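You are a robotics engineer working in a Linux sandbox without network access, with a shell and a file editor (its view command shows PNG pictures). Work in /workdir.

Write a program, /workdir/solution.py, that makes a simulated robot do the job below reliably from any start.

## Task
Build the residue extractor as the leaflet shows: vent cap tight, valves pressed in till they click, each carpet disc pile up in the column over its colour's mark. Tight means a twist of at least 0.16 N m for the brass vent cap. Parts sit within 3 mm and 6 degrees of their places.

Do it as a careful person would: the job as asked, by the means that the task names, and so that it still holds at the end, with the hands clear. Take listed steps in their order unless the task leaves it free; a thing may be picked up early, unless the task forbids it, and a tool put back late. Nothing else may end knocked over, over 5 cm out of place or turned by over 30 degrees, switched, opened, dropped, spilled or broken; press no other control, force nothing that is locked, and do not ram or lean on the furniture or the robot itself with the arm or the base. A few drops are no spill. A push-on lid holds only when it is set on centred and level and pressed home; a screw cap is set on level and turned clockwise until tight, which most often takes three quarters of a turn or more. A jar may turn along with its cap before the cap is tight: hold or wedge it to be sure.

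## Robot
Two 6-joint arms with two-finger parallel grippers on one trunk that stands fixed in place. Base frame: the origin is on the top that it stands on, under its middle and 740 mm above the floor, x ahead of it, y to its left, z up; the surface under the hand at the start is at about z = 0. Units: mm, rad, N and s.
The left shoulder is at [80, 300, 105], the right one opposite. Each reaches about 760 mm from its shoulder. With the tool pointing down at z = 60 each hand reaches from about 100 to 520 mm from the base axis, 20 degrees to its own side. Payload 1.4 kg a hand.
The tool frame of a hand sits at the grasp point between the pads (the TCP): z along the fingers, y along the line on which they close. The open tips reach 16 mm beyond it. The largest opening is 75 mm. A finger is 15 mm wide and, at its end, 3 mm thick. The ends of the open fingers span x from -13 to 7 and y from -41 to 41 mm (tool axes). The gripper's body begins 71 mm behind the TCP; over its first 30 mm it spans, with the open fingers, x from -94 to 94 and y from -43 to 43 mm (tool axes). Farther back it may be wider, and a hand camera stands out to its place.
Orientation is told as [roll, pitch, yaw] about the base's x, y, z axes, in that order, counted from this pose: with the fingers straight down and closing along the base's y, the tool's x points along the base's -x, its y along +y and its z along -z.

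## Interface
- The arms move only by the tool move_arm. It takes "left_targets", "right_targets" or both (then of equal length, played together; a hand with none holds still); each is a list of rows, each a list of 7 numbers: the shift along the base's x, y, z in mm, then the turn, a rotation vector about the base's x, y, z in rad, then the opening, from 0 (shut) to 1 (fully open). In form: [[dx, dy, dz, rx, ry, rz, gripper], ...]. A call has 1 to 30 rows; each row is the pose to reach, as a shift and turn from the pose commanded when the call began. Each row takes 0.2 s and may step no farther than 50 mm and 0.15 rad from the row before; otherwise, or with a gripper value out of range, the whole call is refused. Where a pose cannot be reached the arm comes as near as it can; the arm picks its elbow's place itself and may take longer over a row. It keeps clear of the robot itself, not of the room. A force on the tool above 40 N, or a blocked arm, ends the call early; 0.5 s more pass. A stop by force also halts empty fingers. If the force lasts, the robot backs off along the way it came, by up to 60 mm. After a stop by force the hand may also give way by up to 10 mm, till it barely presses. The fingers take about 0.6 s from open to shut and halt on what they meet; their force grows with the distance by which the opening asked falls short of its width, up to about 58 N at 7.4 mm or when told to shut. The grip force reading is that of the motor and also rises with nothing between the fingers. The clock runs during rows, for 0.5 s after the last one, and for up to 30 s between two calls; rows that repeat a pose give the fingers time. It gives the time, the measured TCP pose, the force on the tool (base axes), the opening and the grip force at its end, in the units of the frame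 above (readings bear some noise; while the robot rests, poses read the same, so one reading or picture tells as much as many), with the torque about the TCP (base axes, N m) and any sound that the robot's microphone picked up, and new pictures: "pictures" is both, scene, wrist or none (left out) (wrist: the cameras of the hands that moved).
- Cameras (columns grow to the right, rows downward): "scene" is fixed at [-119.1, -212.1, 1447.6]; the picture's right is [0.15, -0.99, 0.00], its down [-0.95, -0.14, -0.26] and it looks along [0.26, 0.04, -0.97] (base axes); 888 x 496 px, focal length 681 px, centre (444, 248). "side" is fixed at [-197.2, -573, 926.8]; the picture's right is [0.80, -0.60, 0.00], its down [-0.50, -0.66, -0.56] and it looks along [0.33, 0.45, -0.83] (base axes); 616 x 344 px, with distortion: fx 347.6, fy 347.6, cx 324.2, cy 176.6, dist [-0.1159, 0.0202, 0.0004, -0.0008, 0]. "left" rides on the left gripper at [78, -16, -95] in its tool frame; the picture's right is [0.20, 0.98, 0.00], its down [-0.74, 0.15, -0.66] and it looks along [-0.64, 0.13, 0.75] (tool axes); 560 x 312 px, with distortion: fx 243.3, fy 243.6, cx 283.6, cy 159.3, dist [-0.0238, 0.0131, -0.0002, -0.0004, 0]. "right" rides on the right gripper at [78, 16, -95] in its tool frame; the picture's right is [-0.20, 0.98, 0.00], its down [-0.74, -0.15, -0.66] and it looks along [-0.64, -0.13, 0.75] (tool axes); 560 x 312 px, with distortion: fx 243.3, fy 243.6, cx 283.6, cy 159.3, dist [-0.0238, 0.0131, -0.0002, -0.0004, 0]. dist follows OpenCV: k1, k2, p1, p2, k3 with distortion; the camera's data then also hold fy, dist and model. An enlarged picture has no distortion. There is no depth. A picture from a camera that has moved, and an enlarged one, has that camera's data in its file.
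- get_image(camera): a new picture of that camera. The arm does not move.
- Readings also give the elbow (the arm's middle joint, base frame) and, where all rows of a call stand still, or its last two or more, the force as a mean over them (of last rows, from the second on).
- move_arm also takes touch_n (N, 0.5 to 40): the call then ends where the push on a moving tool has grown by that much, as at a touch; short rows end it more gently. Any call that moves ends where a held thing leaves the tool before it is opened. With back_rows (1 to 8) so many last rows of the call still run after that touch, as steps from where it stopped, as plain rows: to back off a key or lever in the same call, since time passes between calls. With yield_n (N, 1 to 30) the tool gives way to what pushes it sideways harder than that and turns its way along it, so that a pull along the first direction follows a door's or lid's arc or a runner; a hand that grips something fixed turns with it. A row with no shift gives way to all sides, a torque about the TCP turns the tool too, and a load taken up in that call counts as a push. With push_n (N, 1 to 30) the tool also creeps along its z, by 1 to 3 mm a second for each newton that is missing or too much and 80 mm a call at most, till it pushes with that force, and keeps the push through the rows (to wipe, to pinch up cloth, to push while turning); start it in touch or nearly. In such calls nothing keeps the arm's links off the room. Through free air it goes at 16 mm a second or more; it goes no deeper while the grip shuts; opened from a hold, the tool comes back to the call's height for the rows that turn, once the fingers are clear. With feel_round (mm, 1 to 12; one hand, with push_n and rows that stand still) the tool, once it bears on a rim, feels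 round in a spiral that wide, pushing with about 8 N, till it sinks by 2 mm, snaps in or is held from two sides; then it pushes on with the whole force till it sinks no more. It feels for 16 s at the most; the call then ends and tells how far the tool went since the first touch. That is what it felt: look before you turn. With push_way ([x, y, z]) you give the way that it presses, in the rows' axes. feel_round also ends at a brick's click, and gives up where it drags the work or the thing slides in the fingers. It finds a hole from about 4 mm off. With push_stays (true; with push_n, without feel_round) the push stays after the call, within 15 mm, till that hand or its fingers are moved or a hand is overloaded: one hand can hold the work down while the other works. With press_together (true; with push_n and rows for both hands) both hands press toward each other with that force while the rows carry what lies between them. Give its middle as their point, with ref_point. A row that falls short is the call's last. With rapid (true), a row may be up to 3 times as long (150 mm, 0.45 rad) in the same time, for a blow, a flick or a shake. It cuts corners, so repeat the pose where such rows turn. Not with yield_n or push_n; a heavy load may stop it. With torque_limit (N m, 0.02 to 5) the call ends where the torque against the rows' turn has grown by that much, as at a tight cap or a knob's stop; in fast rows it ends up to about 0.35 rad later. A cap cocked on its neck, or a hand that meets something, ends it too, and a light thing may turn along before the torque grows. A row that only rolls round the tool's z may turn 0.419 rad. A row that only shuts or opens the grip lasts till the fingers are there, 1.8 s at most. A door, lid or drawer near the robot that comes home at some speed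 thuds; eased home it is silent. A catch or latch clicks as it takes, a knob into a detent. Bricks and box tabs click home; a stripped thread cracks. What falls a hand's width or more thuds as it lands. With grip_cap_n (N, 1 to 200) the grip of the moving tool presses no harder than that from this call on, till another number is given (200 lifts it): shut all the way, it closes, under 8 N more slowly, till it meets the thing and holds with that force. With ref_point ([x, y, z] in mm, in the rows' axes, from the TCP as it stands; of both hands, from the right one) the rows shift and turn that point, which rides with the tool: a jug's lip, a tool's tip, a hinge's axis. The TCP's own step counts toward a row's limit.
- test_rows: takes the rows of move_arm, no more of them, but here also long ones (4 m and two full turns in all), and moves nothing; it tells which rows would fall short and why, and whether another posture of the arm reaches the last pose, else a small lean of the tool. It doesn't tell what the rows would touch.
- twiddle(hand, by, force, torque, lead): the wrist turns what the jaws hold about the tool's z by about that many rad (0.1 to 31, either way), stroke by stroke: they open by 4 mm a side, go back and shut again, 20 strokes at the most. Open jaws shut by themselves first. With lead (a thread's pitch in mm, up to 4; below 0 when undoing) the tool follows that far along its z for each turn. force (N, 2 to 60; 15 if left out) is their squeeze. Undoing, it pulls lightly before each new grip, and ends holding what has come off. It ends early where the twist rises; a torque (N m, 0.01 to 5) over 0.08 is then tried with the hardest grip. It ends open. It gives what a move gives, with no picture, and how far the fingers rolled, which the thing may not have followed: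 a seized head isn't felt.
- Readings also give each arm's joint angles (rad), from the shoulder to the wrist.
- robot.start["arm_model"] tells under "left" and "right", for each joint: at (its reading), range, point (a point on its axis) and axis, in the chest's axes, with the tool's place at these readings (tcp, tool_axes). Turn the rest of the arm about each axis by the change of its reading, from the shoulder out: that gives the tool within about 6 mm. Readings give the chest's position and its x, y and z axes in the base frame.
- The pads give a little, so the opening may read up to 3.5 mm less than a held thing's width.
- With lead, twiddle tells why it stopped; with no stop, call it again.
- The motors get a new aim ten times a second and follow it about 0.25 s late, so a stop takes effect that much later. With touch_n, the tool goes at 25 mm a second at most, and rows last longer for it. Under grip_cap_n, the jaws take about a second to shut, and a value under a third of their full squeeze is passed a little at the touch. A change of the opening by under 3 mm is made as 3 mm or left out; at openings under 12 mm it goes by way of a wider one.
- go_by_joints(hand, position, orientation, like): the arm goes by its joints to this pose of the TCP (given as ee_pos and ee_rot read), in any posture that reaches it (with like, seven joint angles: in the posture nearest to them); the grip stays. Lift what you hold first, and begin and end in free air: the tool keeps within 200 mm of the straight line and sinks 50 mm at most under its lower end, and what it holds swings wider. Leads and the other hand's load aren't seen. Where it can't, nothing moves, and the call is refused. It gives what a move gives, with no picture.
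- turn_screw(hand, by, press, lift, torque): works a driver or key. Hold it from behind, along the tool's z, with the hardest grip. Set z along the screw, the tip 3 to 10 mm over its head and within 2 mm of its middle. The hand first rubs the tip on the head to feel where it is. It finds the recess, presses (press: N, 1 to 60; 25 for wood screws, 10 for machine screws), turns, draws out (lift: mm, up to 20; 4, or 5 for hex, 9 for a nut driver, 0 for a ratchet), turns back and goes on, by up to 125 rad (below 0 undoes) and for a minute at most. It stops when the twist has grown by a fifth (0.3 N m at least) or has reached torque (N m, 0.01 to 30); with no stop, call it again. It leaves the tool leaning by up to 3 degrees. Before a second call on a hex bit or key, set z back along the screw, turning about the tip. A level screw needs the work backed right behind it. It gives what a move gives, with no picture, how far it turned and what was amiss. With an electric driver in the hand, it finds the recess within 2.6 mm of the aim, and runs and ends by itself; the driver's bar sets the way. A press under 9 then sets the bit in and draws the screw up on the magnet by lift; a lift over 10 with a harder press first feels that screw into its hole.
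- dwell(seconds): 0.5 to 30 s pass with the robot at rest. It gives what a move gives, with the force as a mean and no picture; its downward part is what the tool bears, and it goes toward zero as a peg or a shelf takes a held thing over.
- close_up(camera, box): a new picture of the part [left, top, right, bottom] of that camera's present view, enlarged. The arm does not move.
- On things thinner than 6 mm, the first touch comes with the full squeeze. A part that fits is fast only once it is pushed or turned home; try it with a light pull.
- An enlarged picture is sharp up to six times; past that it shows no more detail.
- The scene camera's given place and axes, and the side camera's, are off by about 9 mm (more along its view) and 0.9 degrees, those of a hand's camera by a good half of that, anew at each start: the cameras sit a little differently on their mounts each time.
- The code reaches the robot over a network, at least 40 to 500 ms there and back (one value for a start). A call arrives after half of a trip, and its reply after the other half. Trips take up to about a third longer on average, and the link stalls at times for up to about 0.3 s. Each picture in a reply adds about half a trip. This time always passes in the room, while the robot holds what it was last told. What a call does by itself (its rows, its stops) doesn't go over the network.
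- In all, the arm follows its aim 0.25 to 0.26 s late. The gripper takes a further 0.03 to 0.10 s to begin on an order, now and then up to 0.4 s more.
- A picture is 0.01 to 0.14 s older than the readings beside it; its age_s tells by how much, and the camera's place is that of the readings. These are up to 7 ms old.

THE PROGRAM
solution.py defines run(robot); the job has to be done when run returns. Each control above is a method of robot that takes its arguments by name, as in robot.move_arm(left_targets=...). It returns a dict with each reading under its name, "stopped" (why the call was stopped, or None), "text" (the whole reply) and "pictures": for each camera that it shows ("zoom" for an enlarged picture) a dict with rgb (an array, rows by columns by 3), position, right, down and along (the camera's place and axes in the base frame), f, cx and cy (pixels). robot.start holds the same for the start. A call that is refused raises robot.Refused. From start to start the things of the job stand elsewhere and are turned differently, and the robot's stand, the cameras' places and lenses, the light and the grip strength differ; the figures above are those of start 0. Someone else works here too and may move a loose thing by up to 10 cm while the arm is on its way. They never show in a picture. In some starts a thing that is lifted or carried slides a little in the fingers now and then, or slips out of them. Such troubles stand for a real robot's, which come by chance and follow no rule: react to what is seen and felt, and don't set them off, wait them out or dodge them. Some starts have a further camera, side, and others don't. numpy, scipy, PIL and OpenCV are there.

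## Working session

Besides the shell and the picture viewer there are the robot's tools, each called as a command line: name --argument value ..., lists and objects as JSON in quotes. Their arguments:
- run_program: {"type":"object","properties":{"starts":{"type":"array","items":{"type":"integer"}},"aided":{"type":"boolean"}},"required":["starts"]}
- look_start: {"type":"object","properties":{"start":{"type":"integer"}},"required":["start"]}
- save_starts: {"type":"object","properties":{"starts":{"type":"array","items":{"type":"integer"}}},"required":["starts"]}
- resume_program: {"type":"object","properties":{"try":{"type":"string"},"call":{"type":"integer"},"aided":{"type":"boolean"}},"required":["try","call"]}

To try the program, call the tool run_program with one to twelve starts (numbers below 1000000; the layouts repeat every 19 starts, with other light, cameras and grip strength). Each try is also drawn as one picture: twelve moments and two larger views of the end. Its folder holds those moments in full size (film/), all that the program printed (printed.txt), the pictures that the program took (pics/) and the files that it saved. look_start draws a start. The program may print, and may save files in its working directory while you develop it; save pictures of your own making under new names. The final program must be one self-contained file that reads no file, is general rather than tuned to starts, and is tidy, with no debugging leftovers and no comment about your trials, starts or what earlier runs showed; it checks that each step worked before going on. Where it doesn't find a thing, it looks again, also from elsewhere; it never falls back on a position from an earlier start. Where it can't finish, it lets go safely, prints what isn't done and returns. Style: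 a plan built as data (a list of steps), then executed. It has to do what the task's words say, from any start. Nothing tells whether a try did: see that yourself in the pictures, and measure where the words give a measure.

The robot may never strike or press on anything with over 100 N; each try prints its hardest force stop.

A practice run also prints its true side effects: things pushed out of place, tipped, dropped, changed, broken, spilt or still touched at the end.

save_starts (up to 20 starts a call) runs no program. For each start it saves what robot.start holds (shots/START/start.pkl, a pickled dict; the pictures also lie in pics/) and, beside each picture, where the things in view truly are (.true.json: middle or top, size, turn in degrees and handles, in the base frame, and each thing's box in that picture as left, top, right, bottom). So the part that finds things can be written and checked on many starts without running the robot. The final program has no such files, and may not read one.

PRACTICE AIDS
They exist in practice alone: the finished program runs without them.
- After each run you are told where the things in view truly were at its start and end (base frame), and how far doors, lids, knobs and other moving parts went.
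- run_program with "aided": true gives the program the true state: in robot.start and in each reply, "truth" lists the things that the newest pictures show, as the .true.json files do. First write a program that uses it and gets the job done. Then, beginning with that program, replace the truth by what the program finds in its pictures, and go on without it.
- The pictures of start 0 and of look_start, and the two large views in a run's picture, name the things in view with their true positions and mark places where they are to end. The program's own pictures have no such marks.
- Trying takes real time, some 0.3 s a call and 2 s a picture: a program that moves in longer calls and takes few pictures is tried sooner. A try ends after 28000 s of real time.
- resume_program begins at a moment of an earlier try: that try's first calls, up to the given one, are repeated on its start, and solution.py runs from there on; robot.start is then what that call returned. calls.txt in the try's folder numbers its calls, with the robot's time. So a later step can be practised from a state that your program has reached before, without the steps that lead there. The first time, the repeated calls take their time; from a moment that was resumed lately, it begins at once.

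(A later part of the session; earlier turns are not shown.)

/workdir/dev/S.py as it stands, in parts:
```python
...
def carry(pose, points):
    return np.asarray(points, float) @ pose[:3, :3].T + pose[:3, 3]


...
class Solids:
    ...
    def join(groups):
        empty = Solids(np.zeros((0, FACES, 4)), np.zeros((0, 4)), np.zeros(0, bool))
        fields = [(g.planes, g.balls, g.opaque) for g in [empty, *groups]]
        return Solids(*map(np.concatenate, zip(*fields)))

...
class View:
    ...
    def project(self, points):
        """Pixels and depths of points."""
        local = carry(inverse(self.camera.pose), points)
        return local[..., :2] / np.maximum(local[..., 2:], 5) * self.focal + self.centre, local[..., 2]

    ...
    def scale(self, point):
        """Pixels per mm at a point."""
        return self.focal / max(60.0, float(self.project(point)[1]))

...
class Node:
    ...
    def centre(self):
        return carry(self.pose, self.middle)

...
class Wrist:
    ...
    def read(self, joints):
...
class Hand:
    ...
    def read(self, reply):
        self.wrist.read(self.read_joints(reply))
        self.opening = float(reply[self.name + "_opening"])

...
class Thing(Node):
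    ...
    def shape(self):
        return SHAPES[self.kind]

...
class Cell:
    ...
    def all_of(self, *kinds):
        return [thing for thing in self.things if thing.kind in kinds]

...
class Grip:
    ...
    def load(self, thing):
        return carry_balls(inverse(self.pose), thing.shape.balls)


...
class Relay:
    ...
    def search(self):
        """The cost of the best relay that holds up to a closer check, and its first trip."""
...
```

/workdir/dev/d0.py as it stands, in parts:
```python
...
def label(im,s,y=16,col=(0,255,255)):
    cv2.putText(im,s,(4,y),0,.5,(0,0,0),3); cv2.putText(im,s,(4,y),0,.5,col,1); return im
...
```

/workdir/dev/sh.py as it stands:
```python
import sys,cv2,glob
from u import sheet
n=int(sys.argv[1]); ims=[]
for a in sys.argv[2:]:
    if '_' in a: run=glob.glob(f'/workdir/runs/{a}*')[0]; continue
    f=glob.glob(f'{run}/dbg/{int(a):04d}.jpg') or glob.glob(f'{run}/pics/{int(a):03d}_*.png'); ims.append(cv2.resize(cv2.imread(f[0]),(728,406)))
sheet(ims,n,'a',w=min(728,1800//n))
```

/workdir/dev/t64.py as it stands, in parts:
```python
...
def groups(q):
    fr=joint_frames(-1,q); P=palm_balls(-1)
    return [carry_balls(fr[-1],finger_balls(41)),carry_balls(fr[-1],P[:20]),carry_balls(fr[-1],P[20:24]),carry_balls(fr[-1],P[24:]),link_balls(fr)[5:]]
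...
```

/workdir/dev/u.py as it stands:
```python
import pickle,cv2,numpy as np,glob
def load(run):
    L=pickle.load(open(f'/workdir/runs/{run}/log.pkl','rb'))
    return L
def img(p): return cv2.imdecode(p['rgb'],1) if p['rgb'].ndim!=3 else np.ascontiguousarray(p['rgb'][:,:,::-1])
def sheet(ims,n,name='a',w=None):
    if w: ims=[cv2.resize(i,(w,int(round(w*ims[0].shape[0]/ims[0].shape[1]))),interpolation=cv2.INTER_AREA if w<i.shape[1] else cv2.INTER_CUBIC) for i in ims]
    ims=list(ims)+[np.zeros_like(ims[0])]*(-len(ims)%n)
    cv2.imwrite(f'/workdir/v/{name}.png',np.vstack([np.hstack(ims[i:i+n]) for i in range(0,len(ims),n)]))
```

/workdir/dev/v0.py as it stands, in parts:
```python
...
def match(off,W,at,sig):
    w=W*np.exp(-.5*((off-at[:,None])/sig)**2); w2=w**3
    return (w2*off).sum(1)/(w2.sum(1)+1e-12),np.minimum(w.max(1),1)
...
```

View /workdir/v/a.png

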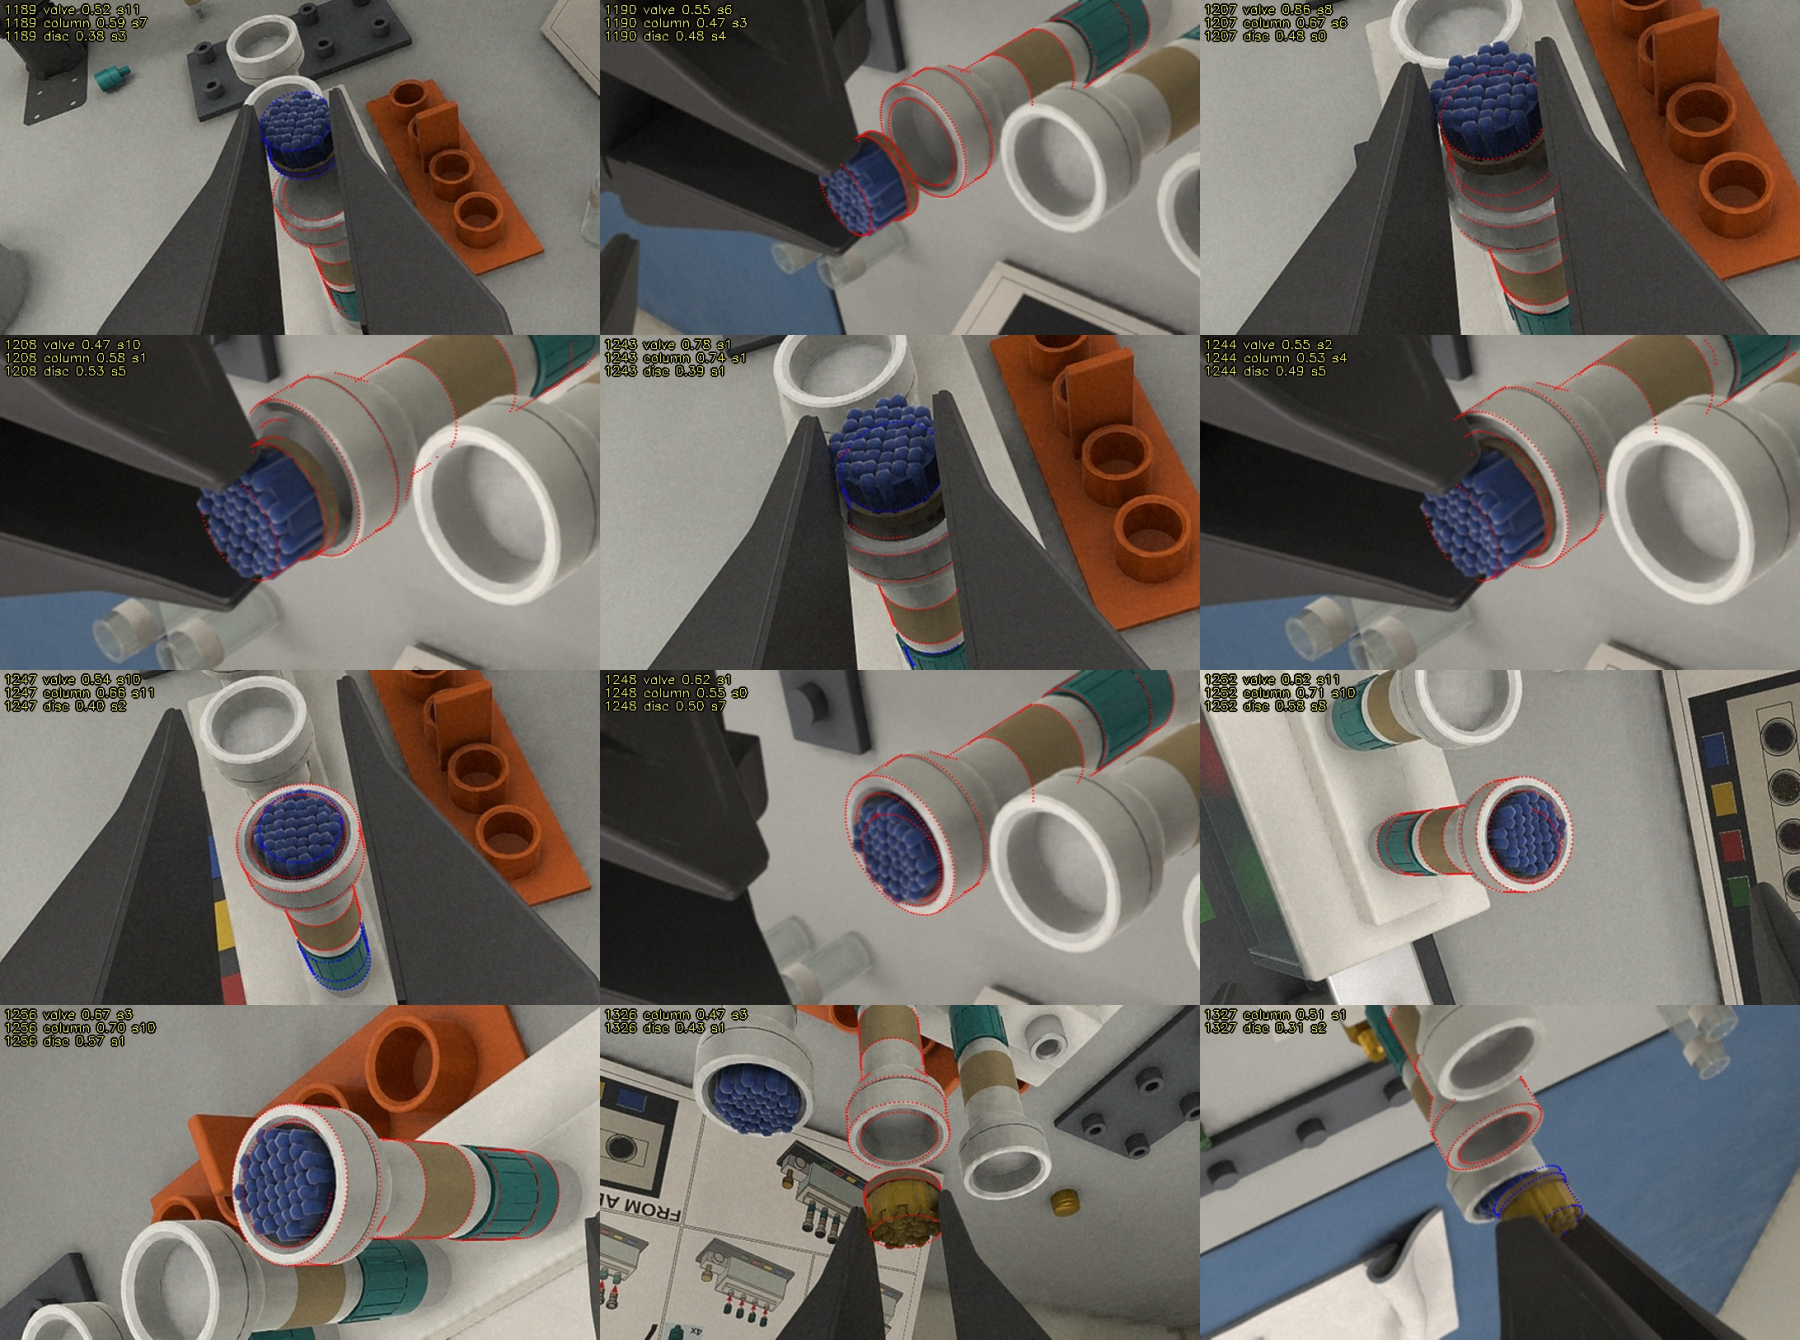

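```bash
cd /workdir/dev; python sh.py 3 024_start231 1350 1351 1377 1378 1394 1395 1471 1472 1475 1476 1481 1484; cat t86.out; cat ../runs/024_start231/printed.txt | tail; ls ../runs/024_start231
```

```text
Trouble: the left arm did not get where it was sent
Trouble: there is no room for the fingers at the valve
SKIP press valve 4 into its port
Trouble: the column is no longer where it was
Trouble: the disc does not sit right
Trouble: the fingers did not close on the disc as they should
Trouble: the fingers did not close on the disc as they should
SKIP put the blue disc into its column
Trouble: the disc does not sit right
Not done: put the yellow disc into its column; put the red disc into its column
calls.txt
cp
dbg
film
film.png
log.pkl
out.txt
pics
printed.txt
snap
solution.py
```

View /workdir/v/a.png

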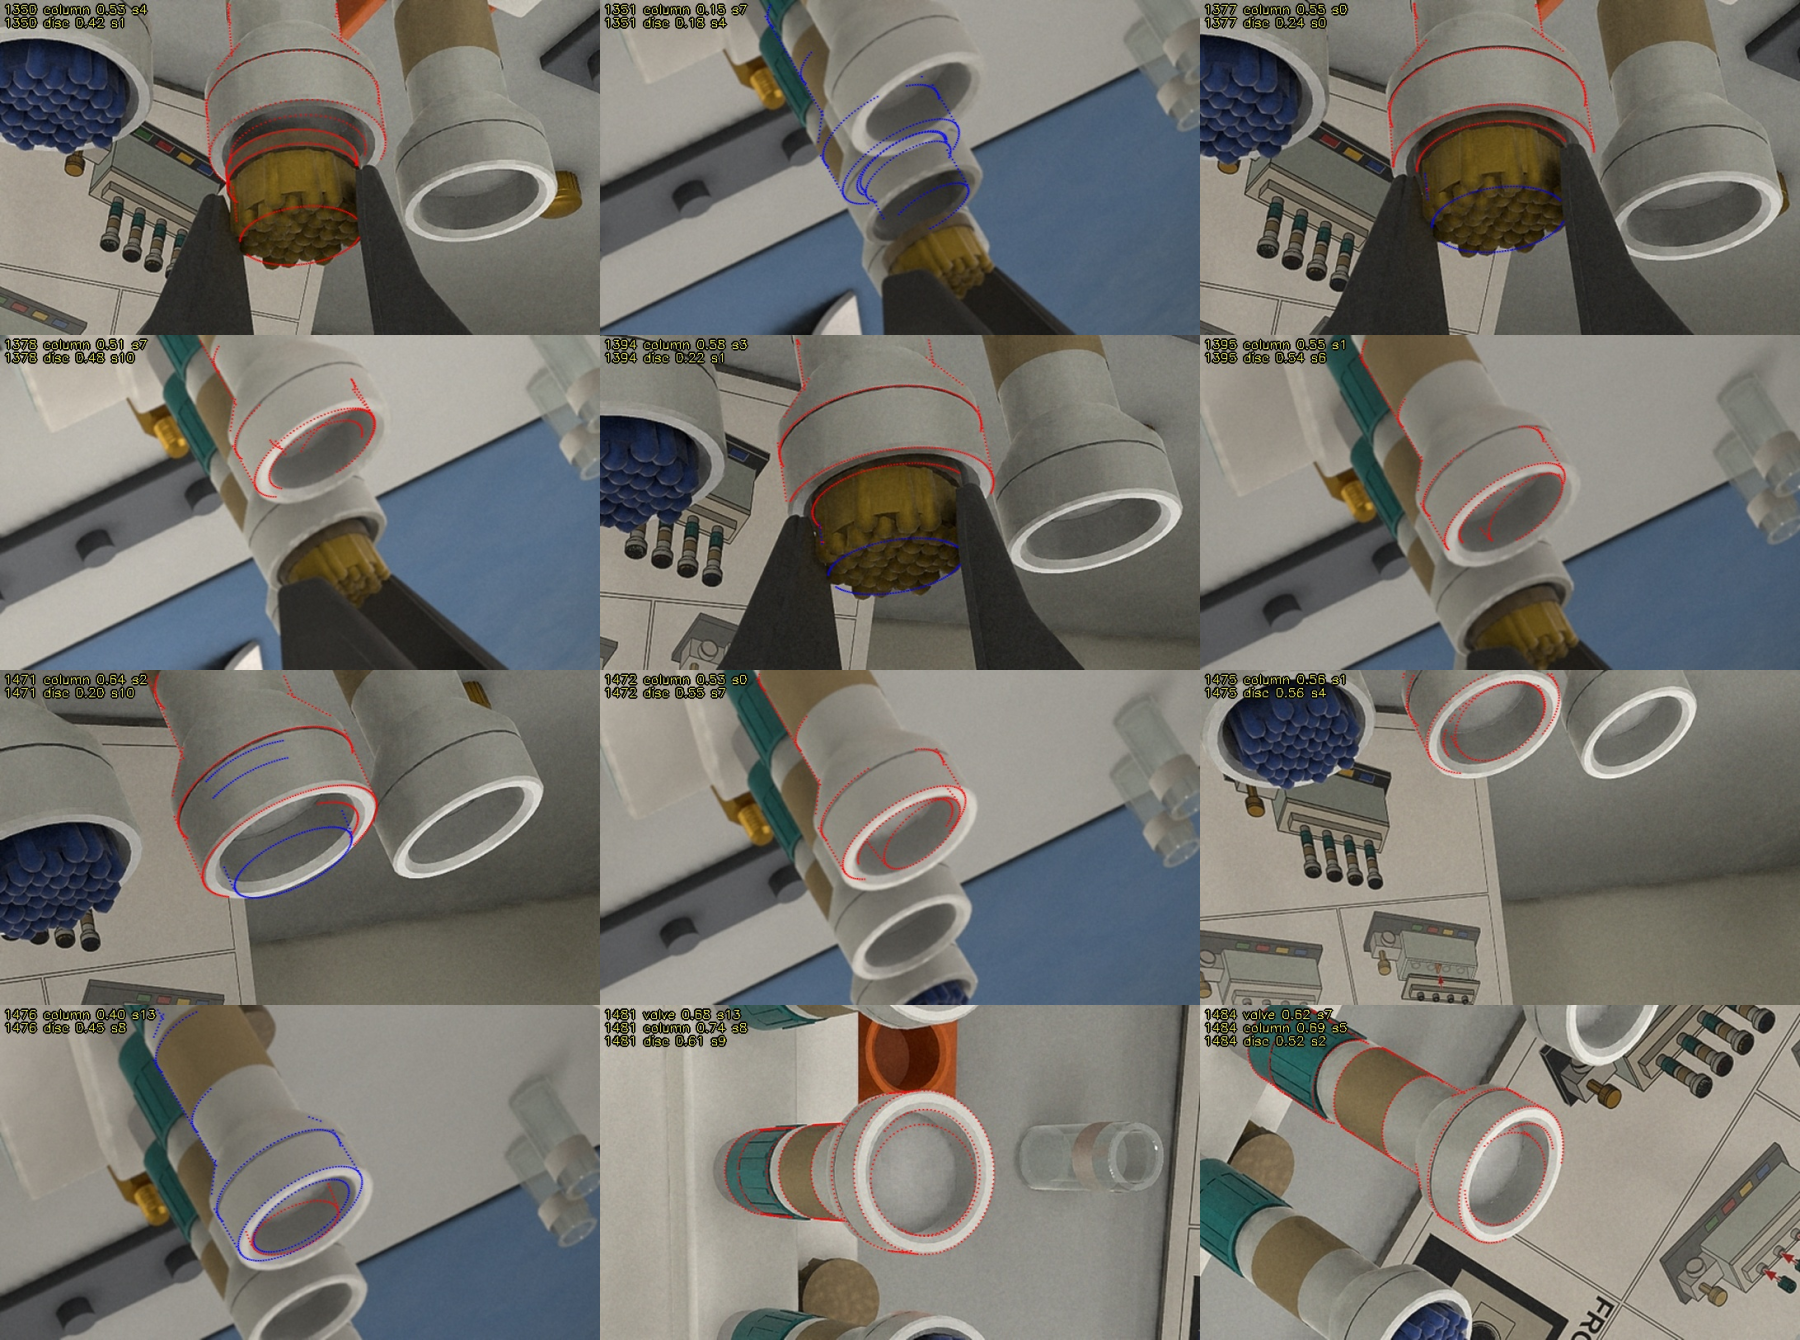

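```bash
cd /workdir; awk -F'[][ ]' '$2>=1311 && $2<=1378' runs/024_start231/out.txt | cut -c1-170; cat dev/t86.out
```

```text
[1311 1294s]   PICK right disc@[152,-428,6] final lean 24 h 10 cost 0.17 1.87
[1313 1310s]   recheck right disc@[152,-428,6]
[1314 1310s]       NOFIT right foot m 0.26/0.52 n 83 sur 27 2.8px [-4.3  0.2  2.5 -0.1  0.8 -0.2]
[1314 1310s]       fit right strip m 0.51/0.62 n 230 sur 26 2.0px [-2.9 -3.4  3.6 -0.5  0.   0. ]
[1314 1310s]   confirm right disc@[151,-428,6] 0.48
[1315 1310s]       fit right disc m 0.44/0.54 WIDE n 210 sur 2 6.0px [ 1.3 -2.4  1.7  2.3  0.3  0.1]
[1315 1310s]       fit right disc m 0.52/0.53 n 84 sur 1 2.0px [ 0.  -1.6  0.3 -0.2  0.1 -0.2]
[1315 1310s]       fit right disc m 0.54/0.66 n 54 sur 4 1.2px [ 3.5 -0.2 -0.7  0.1 -0.1  0.1]
[1317 1314s]       fit right disc m 0.43/0.46 n 386 sur 5 6.8px [ 0.3 -1.1  1.4  1.  -0.1  0.1]
[1317 1314s]     steer [ 0.7 -0.1  0.1] [ 0.7 -0.2  0.1] -> [ 0.7 -0.1  0.1] in 0
[1318 1317s]     pinch 20.00 of 19.50 F 7.40
[1319 1319s]   insert right <Seat> <Stance>
[1323 1336s]   face left <(14, 3)> <function> [[ 0.59 -0.12  1.5   1.35 -0.08 -0.13] [ 0.58 -0.14  1.6   1.28 -0.08 -0.13]] -> True
[1323 1336s]   watchers right <Seat> <Stance> -> [right left]
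[1324 1336s]       fit right plate m 0.59/0.59 n 253 sur 1 0.6px [ 1.1  0.6  1.2  0.1 -0.1 -0.1]
[1324 1336s]       fit right lid m 0.53/0.55 n 210 sur 0 1.2px [ 0.4 -0.3  0.   0.  -0.1 -0.1]
[1324 1336s]       fit right leaflet m 0.73/0.81 n 259 sur 5 0.6px [ 0.8  0.9 -0.3  0.2 -0.  -0.1]
[1325 1336s]       group 4 m 0.51 n 403 sur 7 [ 2.6 -1.7  6.8 -0.5 -0.6  0.4]
[1325 1336s]       fit left lid m 0.42/0.44 n 195 sur 2 0.8px [ 0.3 -0.8  2.3 -0.2 -0.1 -0.1]
[1325 1336s]       NOFIT left foot m 0.18/0.67 n 33 sur 0 0.5px [-0.  -0.6  0.8 -0.1  0.   0. ]
[1325 1336s]       fit left strip m 0.50/0.52 n 58 sur 1 0.4px [-1.6 -0.4  0.5 -0.  -0.  -0.1]
[1325 1336s]       fit left leaflet m 0.68/0.74 n 196 sur 8 0.6px [ 1.6  1.7  1.9  0.1 -0.2  0.2]
[1327 1336s]       fit right column m 0.47/0.51 n 275 sur 3 3.0px [-0.2  0.9 -1.2  0.1 -0.5  0. ]
[1327 1336s]       fit right disc m 0.43/0.47 n 113 sur 1 3.5px [ 0.9  0.7  0.1 -1.9  2.   0.1]
[1327 1336s]       fit left column m 0.51/0.59 n 224 sur 1 3.4px [ 0.  -0.2 -0.7 -0.   0.2 -0. ]
[1327 1336s]       NOFIT left disc m 0.31/0.42 n 96 sur 2 3.5px [ 0.1 -0.2  0.6 -0.5  1.1  0. ]
[1327 1336s]     placing disc aside 0.65 lean 2.87 depth -16.84 seen [disc column]
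[1328 1336s]   line_up right [right left] <Seat>
[1335 1349s]     steer [ -2.   -0.6 -13.8] [ 2.3 -2.6 -0. ] -> [ 0.  -0.4 -0.3] in 7
[1337 1349s]       fit right column m 0.54/0.56 n 266 sur 3 5.3px [ 0.2  1.3  0.3 -0.1  0.4  0.1]
[1337 1349s]       NOFIT right disc m 0.37/0.40 n 169 sur 1 5.9px [ 0.1  0.  -0.1 -1.1  1.1  0. ]
[1337 1349s]       fit left column m 0.45/0.46 n 255 sur 0 4.2px [ 0.3 -0.2  0.2  0.1 -0.1  0. ]
[1337 1349s]       NOFIT left disc m 0.36/0.38 n 142 sur 5 4.3px [ 0.1 -0.2  1.   1.6 -1.  -0. ]
[1337 1349s]     placing disc aside 2.02 lean 1.15 depth -2.92 seen [column]
[1343 1358s]     steer [0.3 0.8 0.1] [0.7 0.6 0. ] -> [ 0.  -0.3  0. ] in 6
[1345 1358s]       fit right column m 0.54/0.55 n 267 sur 2 5.3px [ 0.2  0.7  0.3 -0.1  0.1  0.1]
[1345 1358s]       NOFIT right disc m 0.35/0.39 n 166 sur 1 5.9px [ 0.1 -0.  -0.  -1.4  1.2  0. ]
[1345 1358s]       fit left column m 0.46/0.48 n 256 sur 1 4.2px [ 0.2 -0.3  0.2  0.   0.1  0. ]
[1345 1358s]       fit left disc m 0.34/0.47 WIDE n 92 sur 15 4.3px [  2.8   7.9 -12.7  -0.6  -3.6  -0. ]
[1345 1358s]     placing disc aside 1.43 lean 3.35 depth -0.02 seen [disc column]
[1349 1365s]     steer [-2.2 -1.5  3. ] [0.7 2.8 0. ] -> [-0.3  0.1 -0.1] in 4
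[1351 1365s]       fit right column m 0.53/0.56 n 268 sur 4 5.3px [ 0.8  1.4  0.2  0.  -0.   0.1]
[1351 1365s]       fit right disc m 0.42/0.42 n 168 sur 1 5.9px [ 0.4 -0.1  0.8 -0.6  0.5  0. ]
[1351 1365s]       NOFIT left column m 0.15/0.40 n 279 sur 7 4.2px [-1.2 -2.   2.2 -0.2 -0.2 -0.3]
[1351 1365s]       NOFIT left disc m 0.18/0.39 n 177 sur 4 4.3px [ 0.   0.2 -1.6  0.6  0.2 -0. ]
[1351 1365s]     placing disc aside 2.39 lean 1.36 depth -3.61 seen [disc column]
[1358 1376s]     steer [-0.1  1.5 -0.6] [ 1.3  0.4 -0. ] -> [-0.   0.2 -0.1] in 7
[1360 1376s]       fit right column m 0.53/0.55 n 267 sur 4 5.3px [ 0.6  1.2 -0.6 -0.  -0.1  0.1]
[1360 1376s]       fit right disc m 0.42/0.42 n 168 sur 0 6.0px [ 0.  -0.1  0.  -0.3  0.1  0. ]
[1360 1376s]       NOFIT left column m 0.20/0.40 n 290 sur 11 4.2px [-0.9 -2.1  3.1 -0.1 -0.6 -0.3]
[1360 1376s]       NOFIT left disc m 0.25/0.40 n 144 sur 17 4.3px [ 2.3  2.2 -3.8 -0.1 -0.6  0.2]
[1360 1376s]     placing disc aside 2.57 lean 1.59 depth -3.50 seen [disc column]
[1364 1383s]     steer [ 0.5  1.3 -0.5] [ 1.7  0.3 -0. ] -> [-0.1 -0.1  0.4] in 4
[1366 1383s]       fit right column m 0.52/0.54 n 265 sur 1 5.4px [ 0.6  0.2  0.2 -0.  -0.2  0. ]
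[1366 1383s]       NOFIT right disc m 0.38/0.39 n 166 sur 0 6.0px [-0.1 -0.1  0.1 -0.4  0.1  0. ]
[1366 1383s]       NOFIT left column m 0.22/0.43 n 258 sur 10 4.2px [-0.6 -2.8  2.6 -0.1 -0.5 -0.3]
[1366 1383s]       NOFIT left disc m 0.25/0.33 n 133 sur 7 4.3px [ 1.2  1.4 -2.9  0.3 -0.4  0.1]
[1366 1383s]     placing disc aside 1.71 lean 0.98 depth -2.27 seen [column]
[1373 1394s]     steer [0.5 0.1 0.7] [ 1.3 -0.4 -0. ] -> [-0.   0.1 -0.1] in 7
[1375 1394s]       fit right column m 0.50/0.50 n 268 sur 1 5.3px [ 0.7  0.4 -0.1  0.  -0.1  0. ]
[1375 1394s]       fit right disc m 0.42/0.39 n 168 sur 0 5.9px [-0.3 -0.2  0.3 -0.3  0.1  0. ]
[1375 1394s]       NOFIT left column m 0.23/0.40 n 262 sur 10 4.2px [-0.5 -2.3  2.8 -0.1 -0.6 -0.3]
[1375 1394s]       NOFIT left disc m 0.27/0.33 n 148 sur 17 4.3px [ 3.4  2.5 -3.8  0.9 -1.4  0.3]
[1375 1394s]     placing disc aside 2.44 lean 1.31 depth -3.28 seen [disc column]
[1378 1398s]       fit right column m 0.55/0.55 n 244 sur 0 6.0px [-0.4  0.1 -0.  -0.  -0.1  0.1]
[1378 1398s]       NOFIT right disc m 0.24/0.33 n 68 sur 0 6.5px [-0.3 -0.4  0.1  0.5 -0.5 -0. ]
[1378 1398s]       fit left column m 0.22/0.51 WIDE n 139 sur 7 4.2px [ 6.   8.6 -4.4  0.4 -1.3  0.1]
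[1378 1398s]       fit left disc m 0.25/0.48 WIDE n 84 sur 10 4.4px [ 2.8  6.1 -7.6 -5.7  3.4  0.4]
[1378 1398s]     placing disc aside 1.27 lean 8.00 depth 5.82 seen [disc column]
[1378 1398s]   enter right [right left] <Seat> -> False
```

```bash
cd /workdir/dev; python sh.py 3 024_start231 1324 1325 1327 1336 1337 1345
```

```text
(no output)
```

View /workdir/v/a.png

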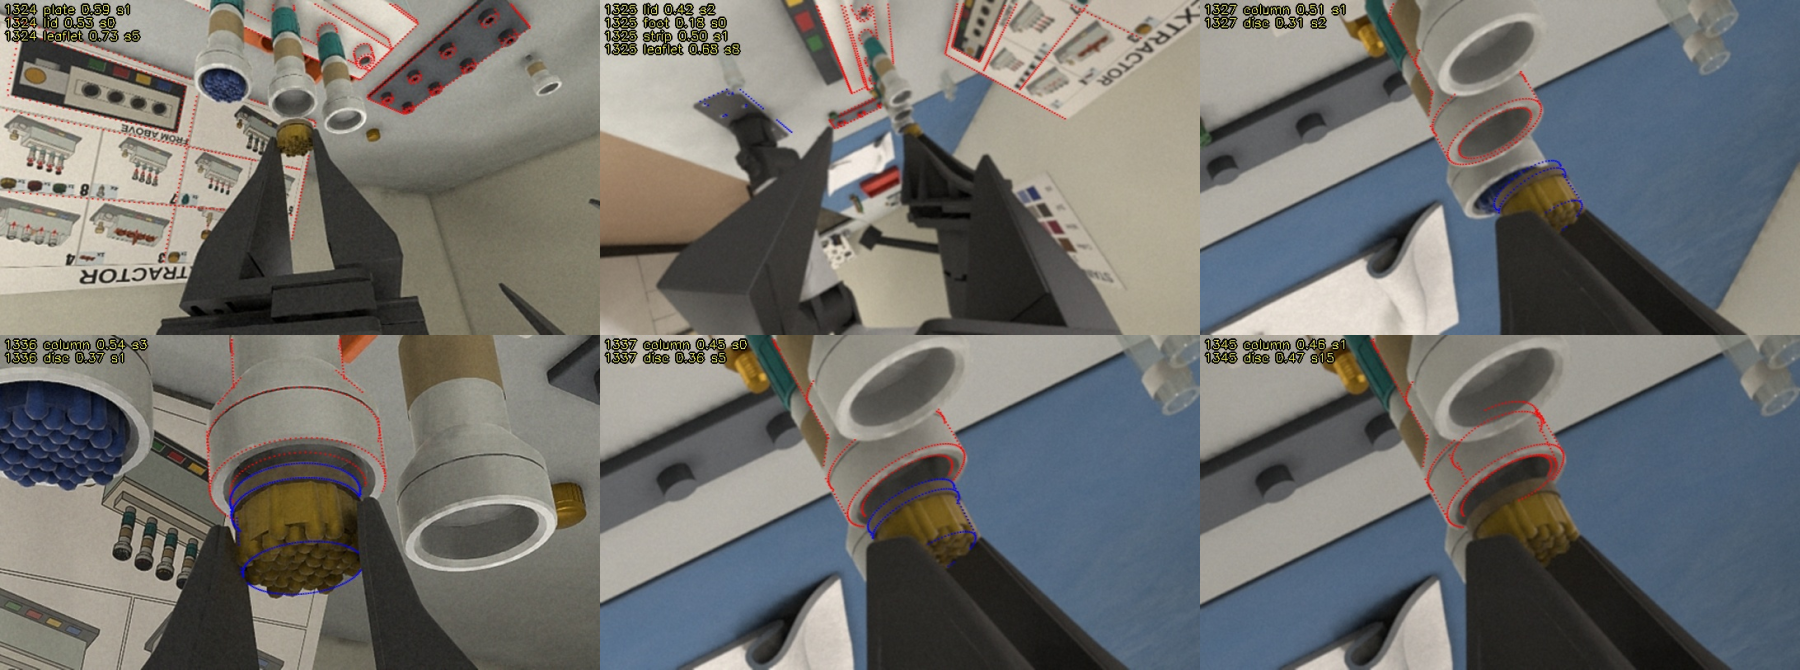

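```bash
cd /workdir/dev; cat t79.py; cat t86.out; cat > t87.py <<'E'
# table of the pushes on valves
from d1 import *
import re
for d in sorted(glob.glob('/workdir/runs/024*')):
    L=pickle.load(open(d+'/log.pkl','rb')); txt=open(d+'/out.txt').read().splitlines(); hand=None
    for i,l in enumerate(txt):
        m=re.search(r'PICK (\w+) (\w+).* lean (\d+)',l)
        if m: hand,kind,lean=m.groups()
        m=re.match(r'\[(\d+) .*enter .* True',l)
        if m and kind=='valve':
            n=int(m[1]); p0=np.array([r for _,_,r in L[:n] if hand+'_ee_pos' in r][-1][hand+'_ee_pos']); off=np.zeros(6); out=[]
            for mth,k,r in L[n:n+9]:
                if mth!='move_arm' or len(k[hand+'_targets'])>4 and off.any() and k[hand+'_targets'][-1][2]>0: break
                off+=k[hand+'_targets'][-1][:6]; p=np.array(r[hand+'_ee_pos'])-p0; q=r[hand+'_joint angles']
                out.append(f"{norm(off[:3]-p):.0f}mm/{norm(off[3:]):.2f} z{p[2]:.1f} F{r[hand+'_force'][2]:.0f}"+(' SNAP' if 'snap' in r['text'] else '')+(' STOP' if r['stopped'] else ''))
                if r['stopped'] or 'snap' in r['text']: break
            print(d[-3:],lean,np.round(q,1)[[1,3,4,5]],' | '.join(out))
E
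python t87.py
```

```text
# pushes: aim minus reading per call
from d1 import *
import sys
np.set_printoptions(precision=1,suppress=True)
run=sys.argv[1]; L=pickle.load(open(rundir(run)+'/log.pkl','rb')); h=sys.argv[2]
a,b=map(int,sys.argv[3:5]); last=None; tot=np.zeros(6); p0=None
for n in range(1,b+1):
    m,k,r=L[n-1]
    if h+'_joint angles' in r:
        q=np.array(r[h+'_joint angles'])[[0,1,3,4,5,6]]; p=np.array(r[h+'_ee_pos'])
        if n>=a and h+'_targets' in k:
            if p0 is None: p0=last[1]; q0=last[0]; print('q',q0.round(2).tolist())
            tot=tot+np.array(k[h+'_targets'][-1][:6])
            print(n,len(k[h+'_targets']),'aim',tot[:3],(tot[3:]*57.3),'dq',((q-q0)*1000).round().astype(int),'dp',p-p0,'F',np.array(r[h+'_force']),'op',r[h+'_opening'],[l[:70] for l in r['text'].split('\n') if not l.startswith(('left','right','time_s','chest'))])
        last=q,p
lid 0.400 -> 0.439 z2:27.7->28.3 z1:13.5->13.8 z0:8->7.7 r:7.7->8.0
valve 0.448 -> 0.468 r2:9.5->10.1 ri:4.5->5.1
column 0.437 -> 0.533 r0:2.5->3.1 zb:37.2->37.5 zc:57->58.2 zt:66.1->67.0
disc 0.449 -> 0.501 R:10.45->10.75 z1:2.5->1.3 r:9.6->9.9 rt:9.4->10.0 zt:12.6->12.0
228 72 [-0.1  2.4 -0.3  1. ] 52mm/0.16 z-4.1 F8 | 92mm/0.32 z-9.3 F13 | 136mm/0.47 z-10.8 F2 SNAP STOP
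229 72 [-0.   2.3 -0.4  1.6] 60mm/0.19 z-6.5 F9 | 113mm/0.36 z-11.8 F15 | 170mm/0.53 z-11.0 F2 SNAP STOP
231 64 [0.2 2.2 1.3 0.5] 19mm/0.06 z-3.8 F6 | 33mm/0.12 z-8.4 F12 | 47mm/0.21 z-9.7 F13 | 64mm/0.26 z-14.8 F20 SNAP
231 72 [0.6 1.6 0.6 2.8] 45mm/0.13 z-4.8 F8 | 52mm/0.20 z-7.9 F9 | 96mm/0.32 z-14.9 F17 SNAP
231 96 [ 0.3  2.5 -1.3  0.7] 45mm/0.16 z-4.2 F8 | 79mm/0.31 z-9.7 F12 | 106mm/0.43 z-16.6 F16 SNAP
232 72 [-1.   2.7  0.5  2.7] 23mm/0.09 z-1.5 F9 | 42mm/0.18 z-3.5 F14 | 65mm/0.29 z-6.5 F18 | 85mm/0.37 z-6.7 F18 | 104mm/0.46 z-6.7 F18 | 116mm/0.52 z-7.6 F20 | 126mm/0.58 z-12.3 F15 | 143mm/0.63 z-12.4 F14 | 156mm/0.70 z-12.4 F14
232 72 [ 0.4  1.7 -0.3  1.4] 68mm/0.19 z-7.3 F8 | 133mm/0.37 z-6.5 F1 STOP
235 56 [-0.3  2.2  0.5  2.2] 31mm/0.10 z-1.4 F6 | 56mm/0.21 z-5.9 F10 | 83mm/0.33 z-14.4 F17 SNAP
235 56 [-0.   2.1  0.4  2.3] 31mm/0.11 z-2.5 F7 | 56mm/0.21 z-7.2 F13 | 86mm/0.34 z-15.5 F18 SNAP
235 72 [-0.3  2.5 -0.1  2.5] 32mm/0.12 z-5.3 F7 | 43mm/0.19 z-7.2 F9 | 84mm/0.33 z-17.1 F17 SNAP
235 56 [0.2 1.8 0.5 2.3] 29mm/0.10 z-2.9 F6 | 63mm/0.22 z-8.8 F13 | 80mm/0.31 z-14.3 F13 SNAP
236 80 [ 0.2  2.2 -0.7  1.6] 67mm/0.20 z-7.2 F7 | 125mm/0.39 z-13.4 F14 | 187mm/0.58 z-11.9 F3 SNAP STOP
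236 56 [0.5 1.3 0.7 2.4] 16mm/0.12 z-21.9 F1
236 56 [0.6 1.3 0.7 2.4] 22mm/0.12 z-16.8 F3 | 23mm/0.22 z-48.9 F3
236 56 [0.6 1.3 0.8 2.4] 23mm/0.13 z-17.5 F2 | 19mm/0.21 z-54.4 F2
237 56 [0.6 1.1 0.9 0.6] 30mm/0.10 z-4.9 F8 | 48mm/0.18 z-7.1 F11 | 74mm/0.28 z-13.4 F14 SNAP
237 72 [ 0.   2.2 -0.4  1.5] 61mm/0.19 z-6.8 F8 | 114mm/0.36 z-12.1 F15 | 169mm/0.54 z-11.8 F2 SNAP STOP
238 72 [ 0.5  1.6 -0.2  1.8] 67mm/0.18 z-6.9 F9 | 116mm/0.34 z-10.7 F14 | 186mm/0.53 z-11.4 F1 SNAP STOP
239 72 [-0.9  2.7  0.5  2.6] 22mm/0.09 z-3.3 F7 | 41mm/0.18 z-7.5 F11 | 68mm/0.32 z-12.5 F10 | 89mm/0.40 z-14.6 F14 SNAP
239 16 [-0.3  1.9  1.4  1. ] 6mm/0.05 z-8.5 F2 | 12mm/0.10 z-21.7 F3 | 30mm/0.16 z-36.9 F6
242 64 [0.5 1.5 0.1 1.7] 54mm/0.16 z-3.9 F8 | 109mm/0.32 z-5.6 F1 STOP
242 56 [0.8 1.  0.6 0.8] 26mm/0.10 z-3.1 F8 | 92mm/0.27 z-9.7 F13 | 104mm/0.36 z-14.9 F14 SNAP
242 72 [-0.9  2.7  0.5  0.5] 22mm/0.09 z-2.7 F8 | 41mm/0.17 z-6.3 F11 | 62mm/0.27 z-11.7 F16 SNAP
```

```bash
cd /workdir/dev; python - <<'E'
import json,glob
seen={}
for f in sorted(glob.glob('/workdir/shots/*/pics/*.true.json')):
    for t in json.load(open(f))['things']:
        seen.setdefault(t['name'],set()).add((tuple(t['size']),t['centre'][2],t['tilt']))
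for k,v in seen.items(): print(k,sorted(v)[:8])
E
cat t86.out; cat t84.py; cat u.py
```

```text
orange vial rack [((178.0, 60.0, 62.0), 31.0, 0)]
white extractor lid [((192.0, 74.0, 41.0), 21.0, 0)]
collecting vial [((22.0, 22.0, 56.0), 11.0, 90), ((22.0, 22.0, 56.0), 28.0, 0)]
filter column [((29.0, 29.0, 67.0), 11.0, 83), ((29.0, 29.0, 67.0), 12.0, 83), ((29.0, 29.0, 67.0), 13.0, 87), ((29.0, 29.0, 67.0), 19.0, 83), ((29.0, 29.0, 67.0), 34.0, 0), ((29.0, 29.0, 67.0), 42.0, 0)]
blue carpet disc [((21.0, 21.0, 13.0), 7.0, 0), ((21.0, 21.0, 13.0), 7.0, 180), ((21.0, 21.0, 13.0), 10.0, 25), ((21.0, 21.0, 13.0), 15.0, 0)]
yellow carpet disc [((21.0, 21.0, 13.0), 7.0, 0), ((21.0, 21.0, 13.0), 10.0, 27), ((21.0, 21.0, 13.0), 11.0, 33), ((21.0, 21.0, 13.0), 15.0, 0)]
red carpet disc [((21.0, 21.0, 13.0), 7.0, 0), ((21.0, 21.0, 13.0), 11.0, 33)]
green carpet disc [((21.0, 21.0, 13.0), 7.0, 0), ((21.0, 21.0, 13.0), 15.0, 0)]
teal flow valve [((19.0, 19.0, 34.0), 10.0, 90), ((19.0, 19.0, 34.0), 11.0, 96), ((19.0, 19.0, 34.0), 17.0, 90)]
lid 0.400 -> 0.439 z2:27.7->28.3 z1:13.5->13.8 z0:8->7.7 r:7.7->8.0
valve 0.448 -> 0.468 r2:9.5->10.1 ri:4.5->5.1
column 0.437 -> 0.533 r0:2.5->3.1 zb:37.2->37.5 zc:57->58.2 zt:66.1->67.0
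disc 0.449 -> 0.501 R:10.45->10.75 z1:2.5->1.3 r:9.6->9.9 rt:9.4->10.0 zt:12.6->12.0
from d1 import *
import sys
run,n,kind=sys.argv[1],int(sys.argv[2]),sys.argv[3]
c,v=snap(run,n); t=c.all_of(kind)[0]; ims=[]
print(v.name,'eye-centre',v.eye-t.centre,'prior sd',np.sqrt(np.diag(c.filter.relation(t,v.camera,t.centre)[1]))*[1,1,1,57,57,57])
for d in (0,1.):
    f=c.fit(v,t,d); print(f.merit,f.support,f.weakest,f.count,f.twist*[1,1,1,57,57,57],'port',carry(f.pose,[-60,0,41])-carry(t.pose,[-60,0,41]),carry(f.pose,[60,0,41])-carry(t.pose,[60,0,41]))
    ims.append(draw(v,[(t.shape,f.pose,(0,0,255),c.blockers(v,[t]))],1.6))
sheet(ims,2,'a',w=896)
import pickle,cv2,numpy as np,glob
def load(run):
    L=pickle.load(open(f'/workdir/runs/{run}/log.pkl','rb'))
    return L
def img(p): return cv2.imdecode(p['rgb'],1) if p['rgb'].ndim!=3 else np.ascontiguousarray(p['rgb'][:,:,::-1])
def sheet(ims,n,name='a',w=None):
    if w: ims=[cv2.resize(i,(w,int(round(w*ims[0].shape[0]/ims[0].shape[1]))),interpolation=cv2.INTER_AREA if w<i.shape[1] else cv2.INTER_CUBIC) for i in ims]
    ims=list(ims)+[np.zeros_like(ims[0])]*(-len(ims)%n)
    cv2.imwrite(f'/workdir/v/{name}.png',np.vstack([np.hstack(ims[i:i+n]) for i in range(0,len(ims),n)]))
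```

```bash
cd /workdir/dev; cat t86.out; cat > t88.py <<'E'
from d1 import *
import sys
ims=[]
for run,k,pose in pickle.load(open(f'cal_{sys.argv[1]}.pkl','rb'))+[('024_start231',n,None) for n in (1207,1208,1336,1337,1247,1256)]*(sys.argv[1]=='disc'):
    c,v=snap(run,k); t=min(c.all_of(sys.argv[1]),key=lambda t:norm(t.pose-pose) if pose is not None else -t.centre[2]); p=t.pose if pose is None else pose
    m=carry(p,t.shape.middle); s=v.scale(m); x,y=v.project(m)[0]; r=t.shape.radius*1.25*s
    M=np.array([[150/r,0,150-x*150/r],[0,150/r,150-y*150/r]]); ims.append((s,label(cv2.warpAffine(np.ascontiguousarray(v.image[:,:,::-1]),M,(300,300),flags=cv2.INTER_CUBIC),f'{run[-3:]} {k} {s:.1f}')))
ims=[i for s,i in sorted(ims,key=lambda x:-x[0])][:24]; sheet(ims,6)
E
python t88.py disc
```

```text
lid 0.400 -> 0.439 z2:27.7->28.3 z1:13.5->13.8 z0:8->7.7 r:7.7->8.0
valve 0.448 -> 0.468 r2:9.5->10.1 ri:4.5->5.1
column 0.437 -> 0.533 r0:2.5->3.1 zb:37.2->37.5 zc:57->58.2 zt:66.1->67.0
disc 0.449 -> 0.501 R:10.45->10.75 z1:2.5->1.3 r:9.6->9.9 rt:9.4->10.0 zt:12.6->12.0
```

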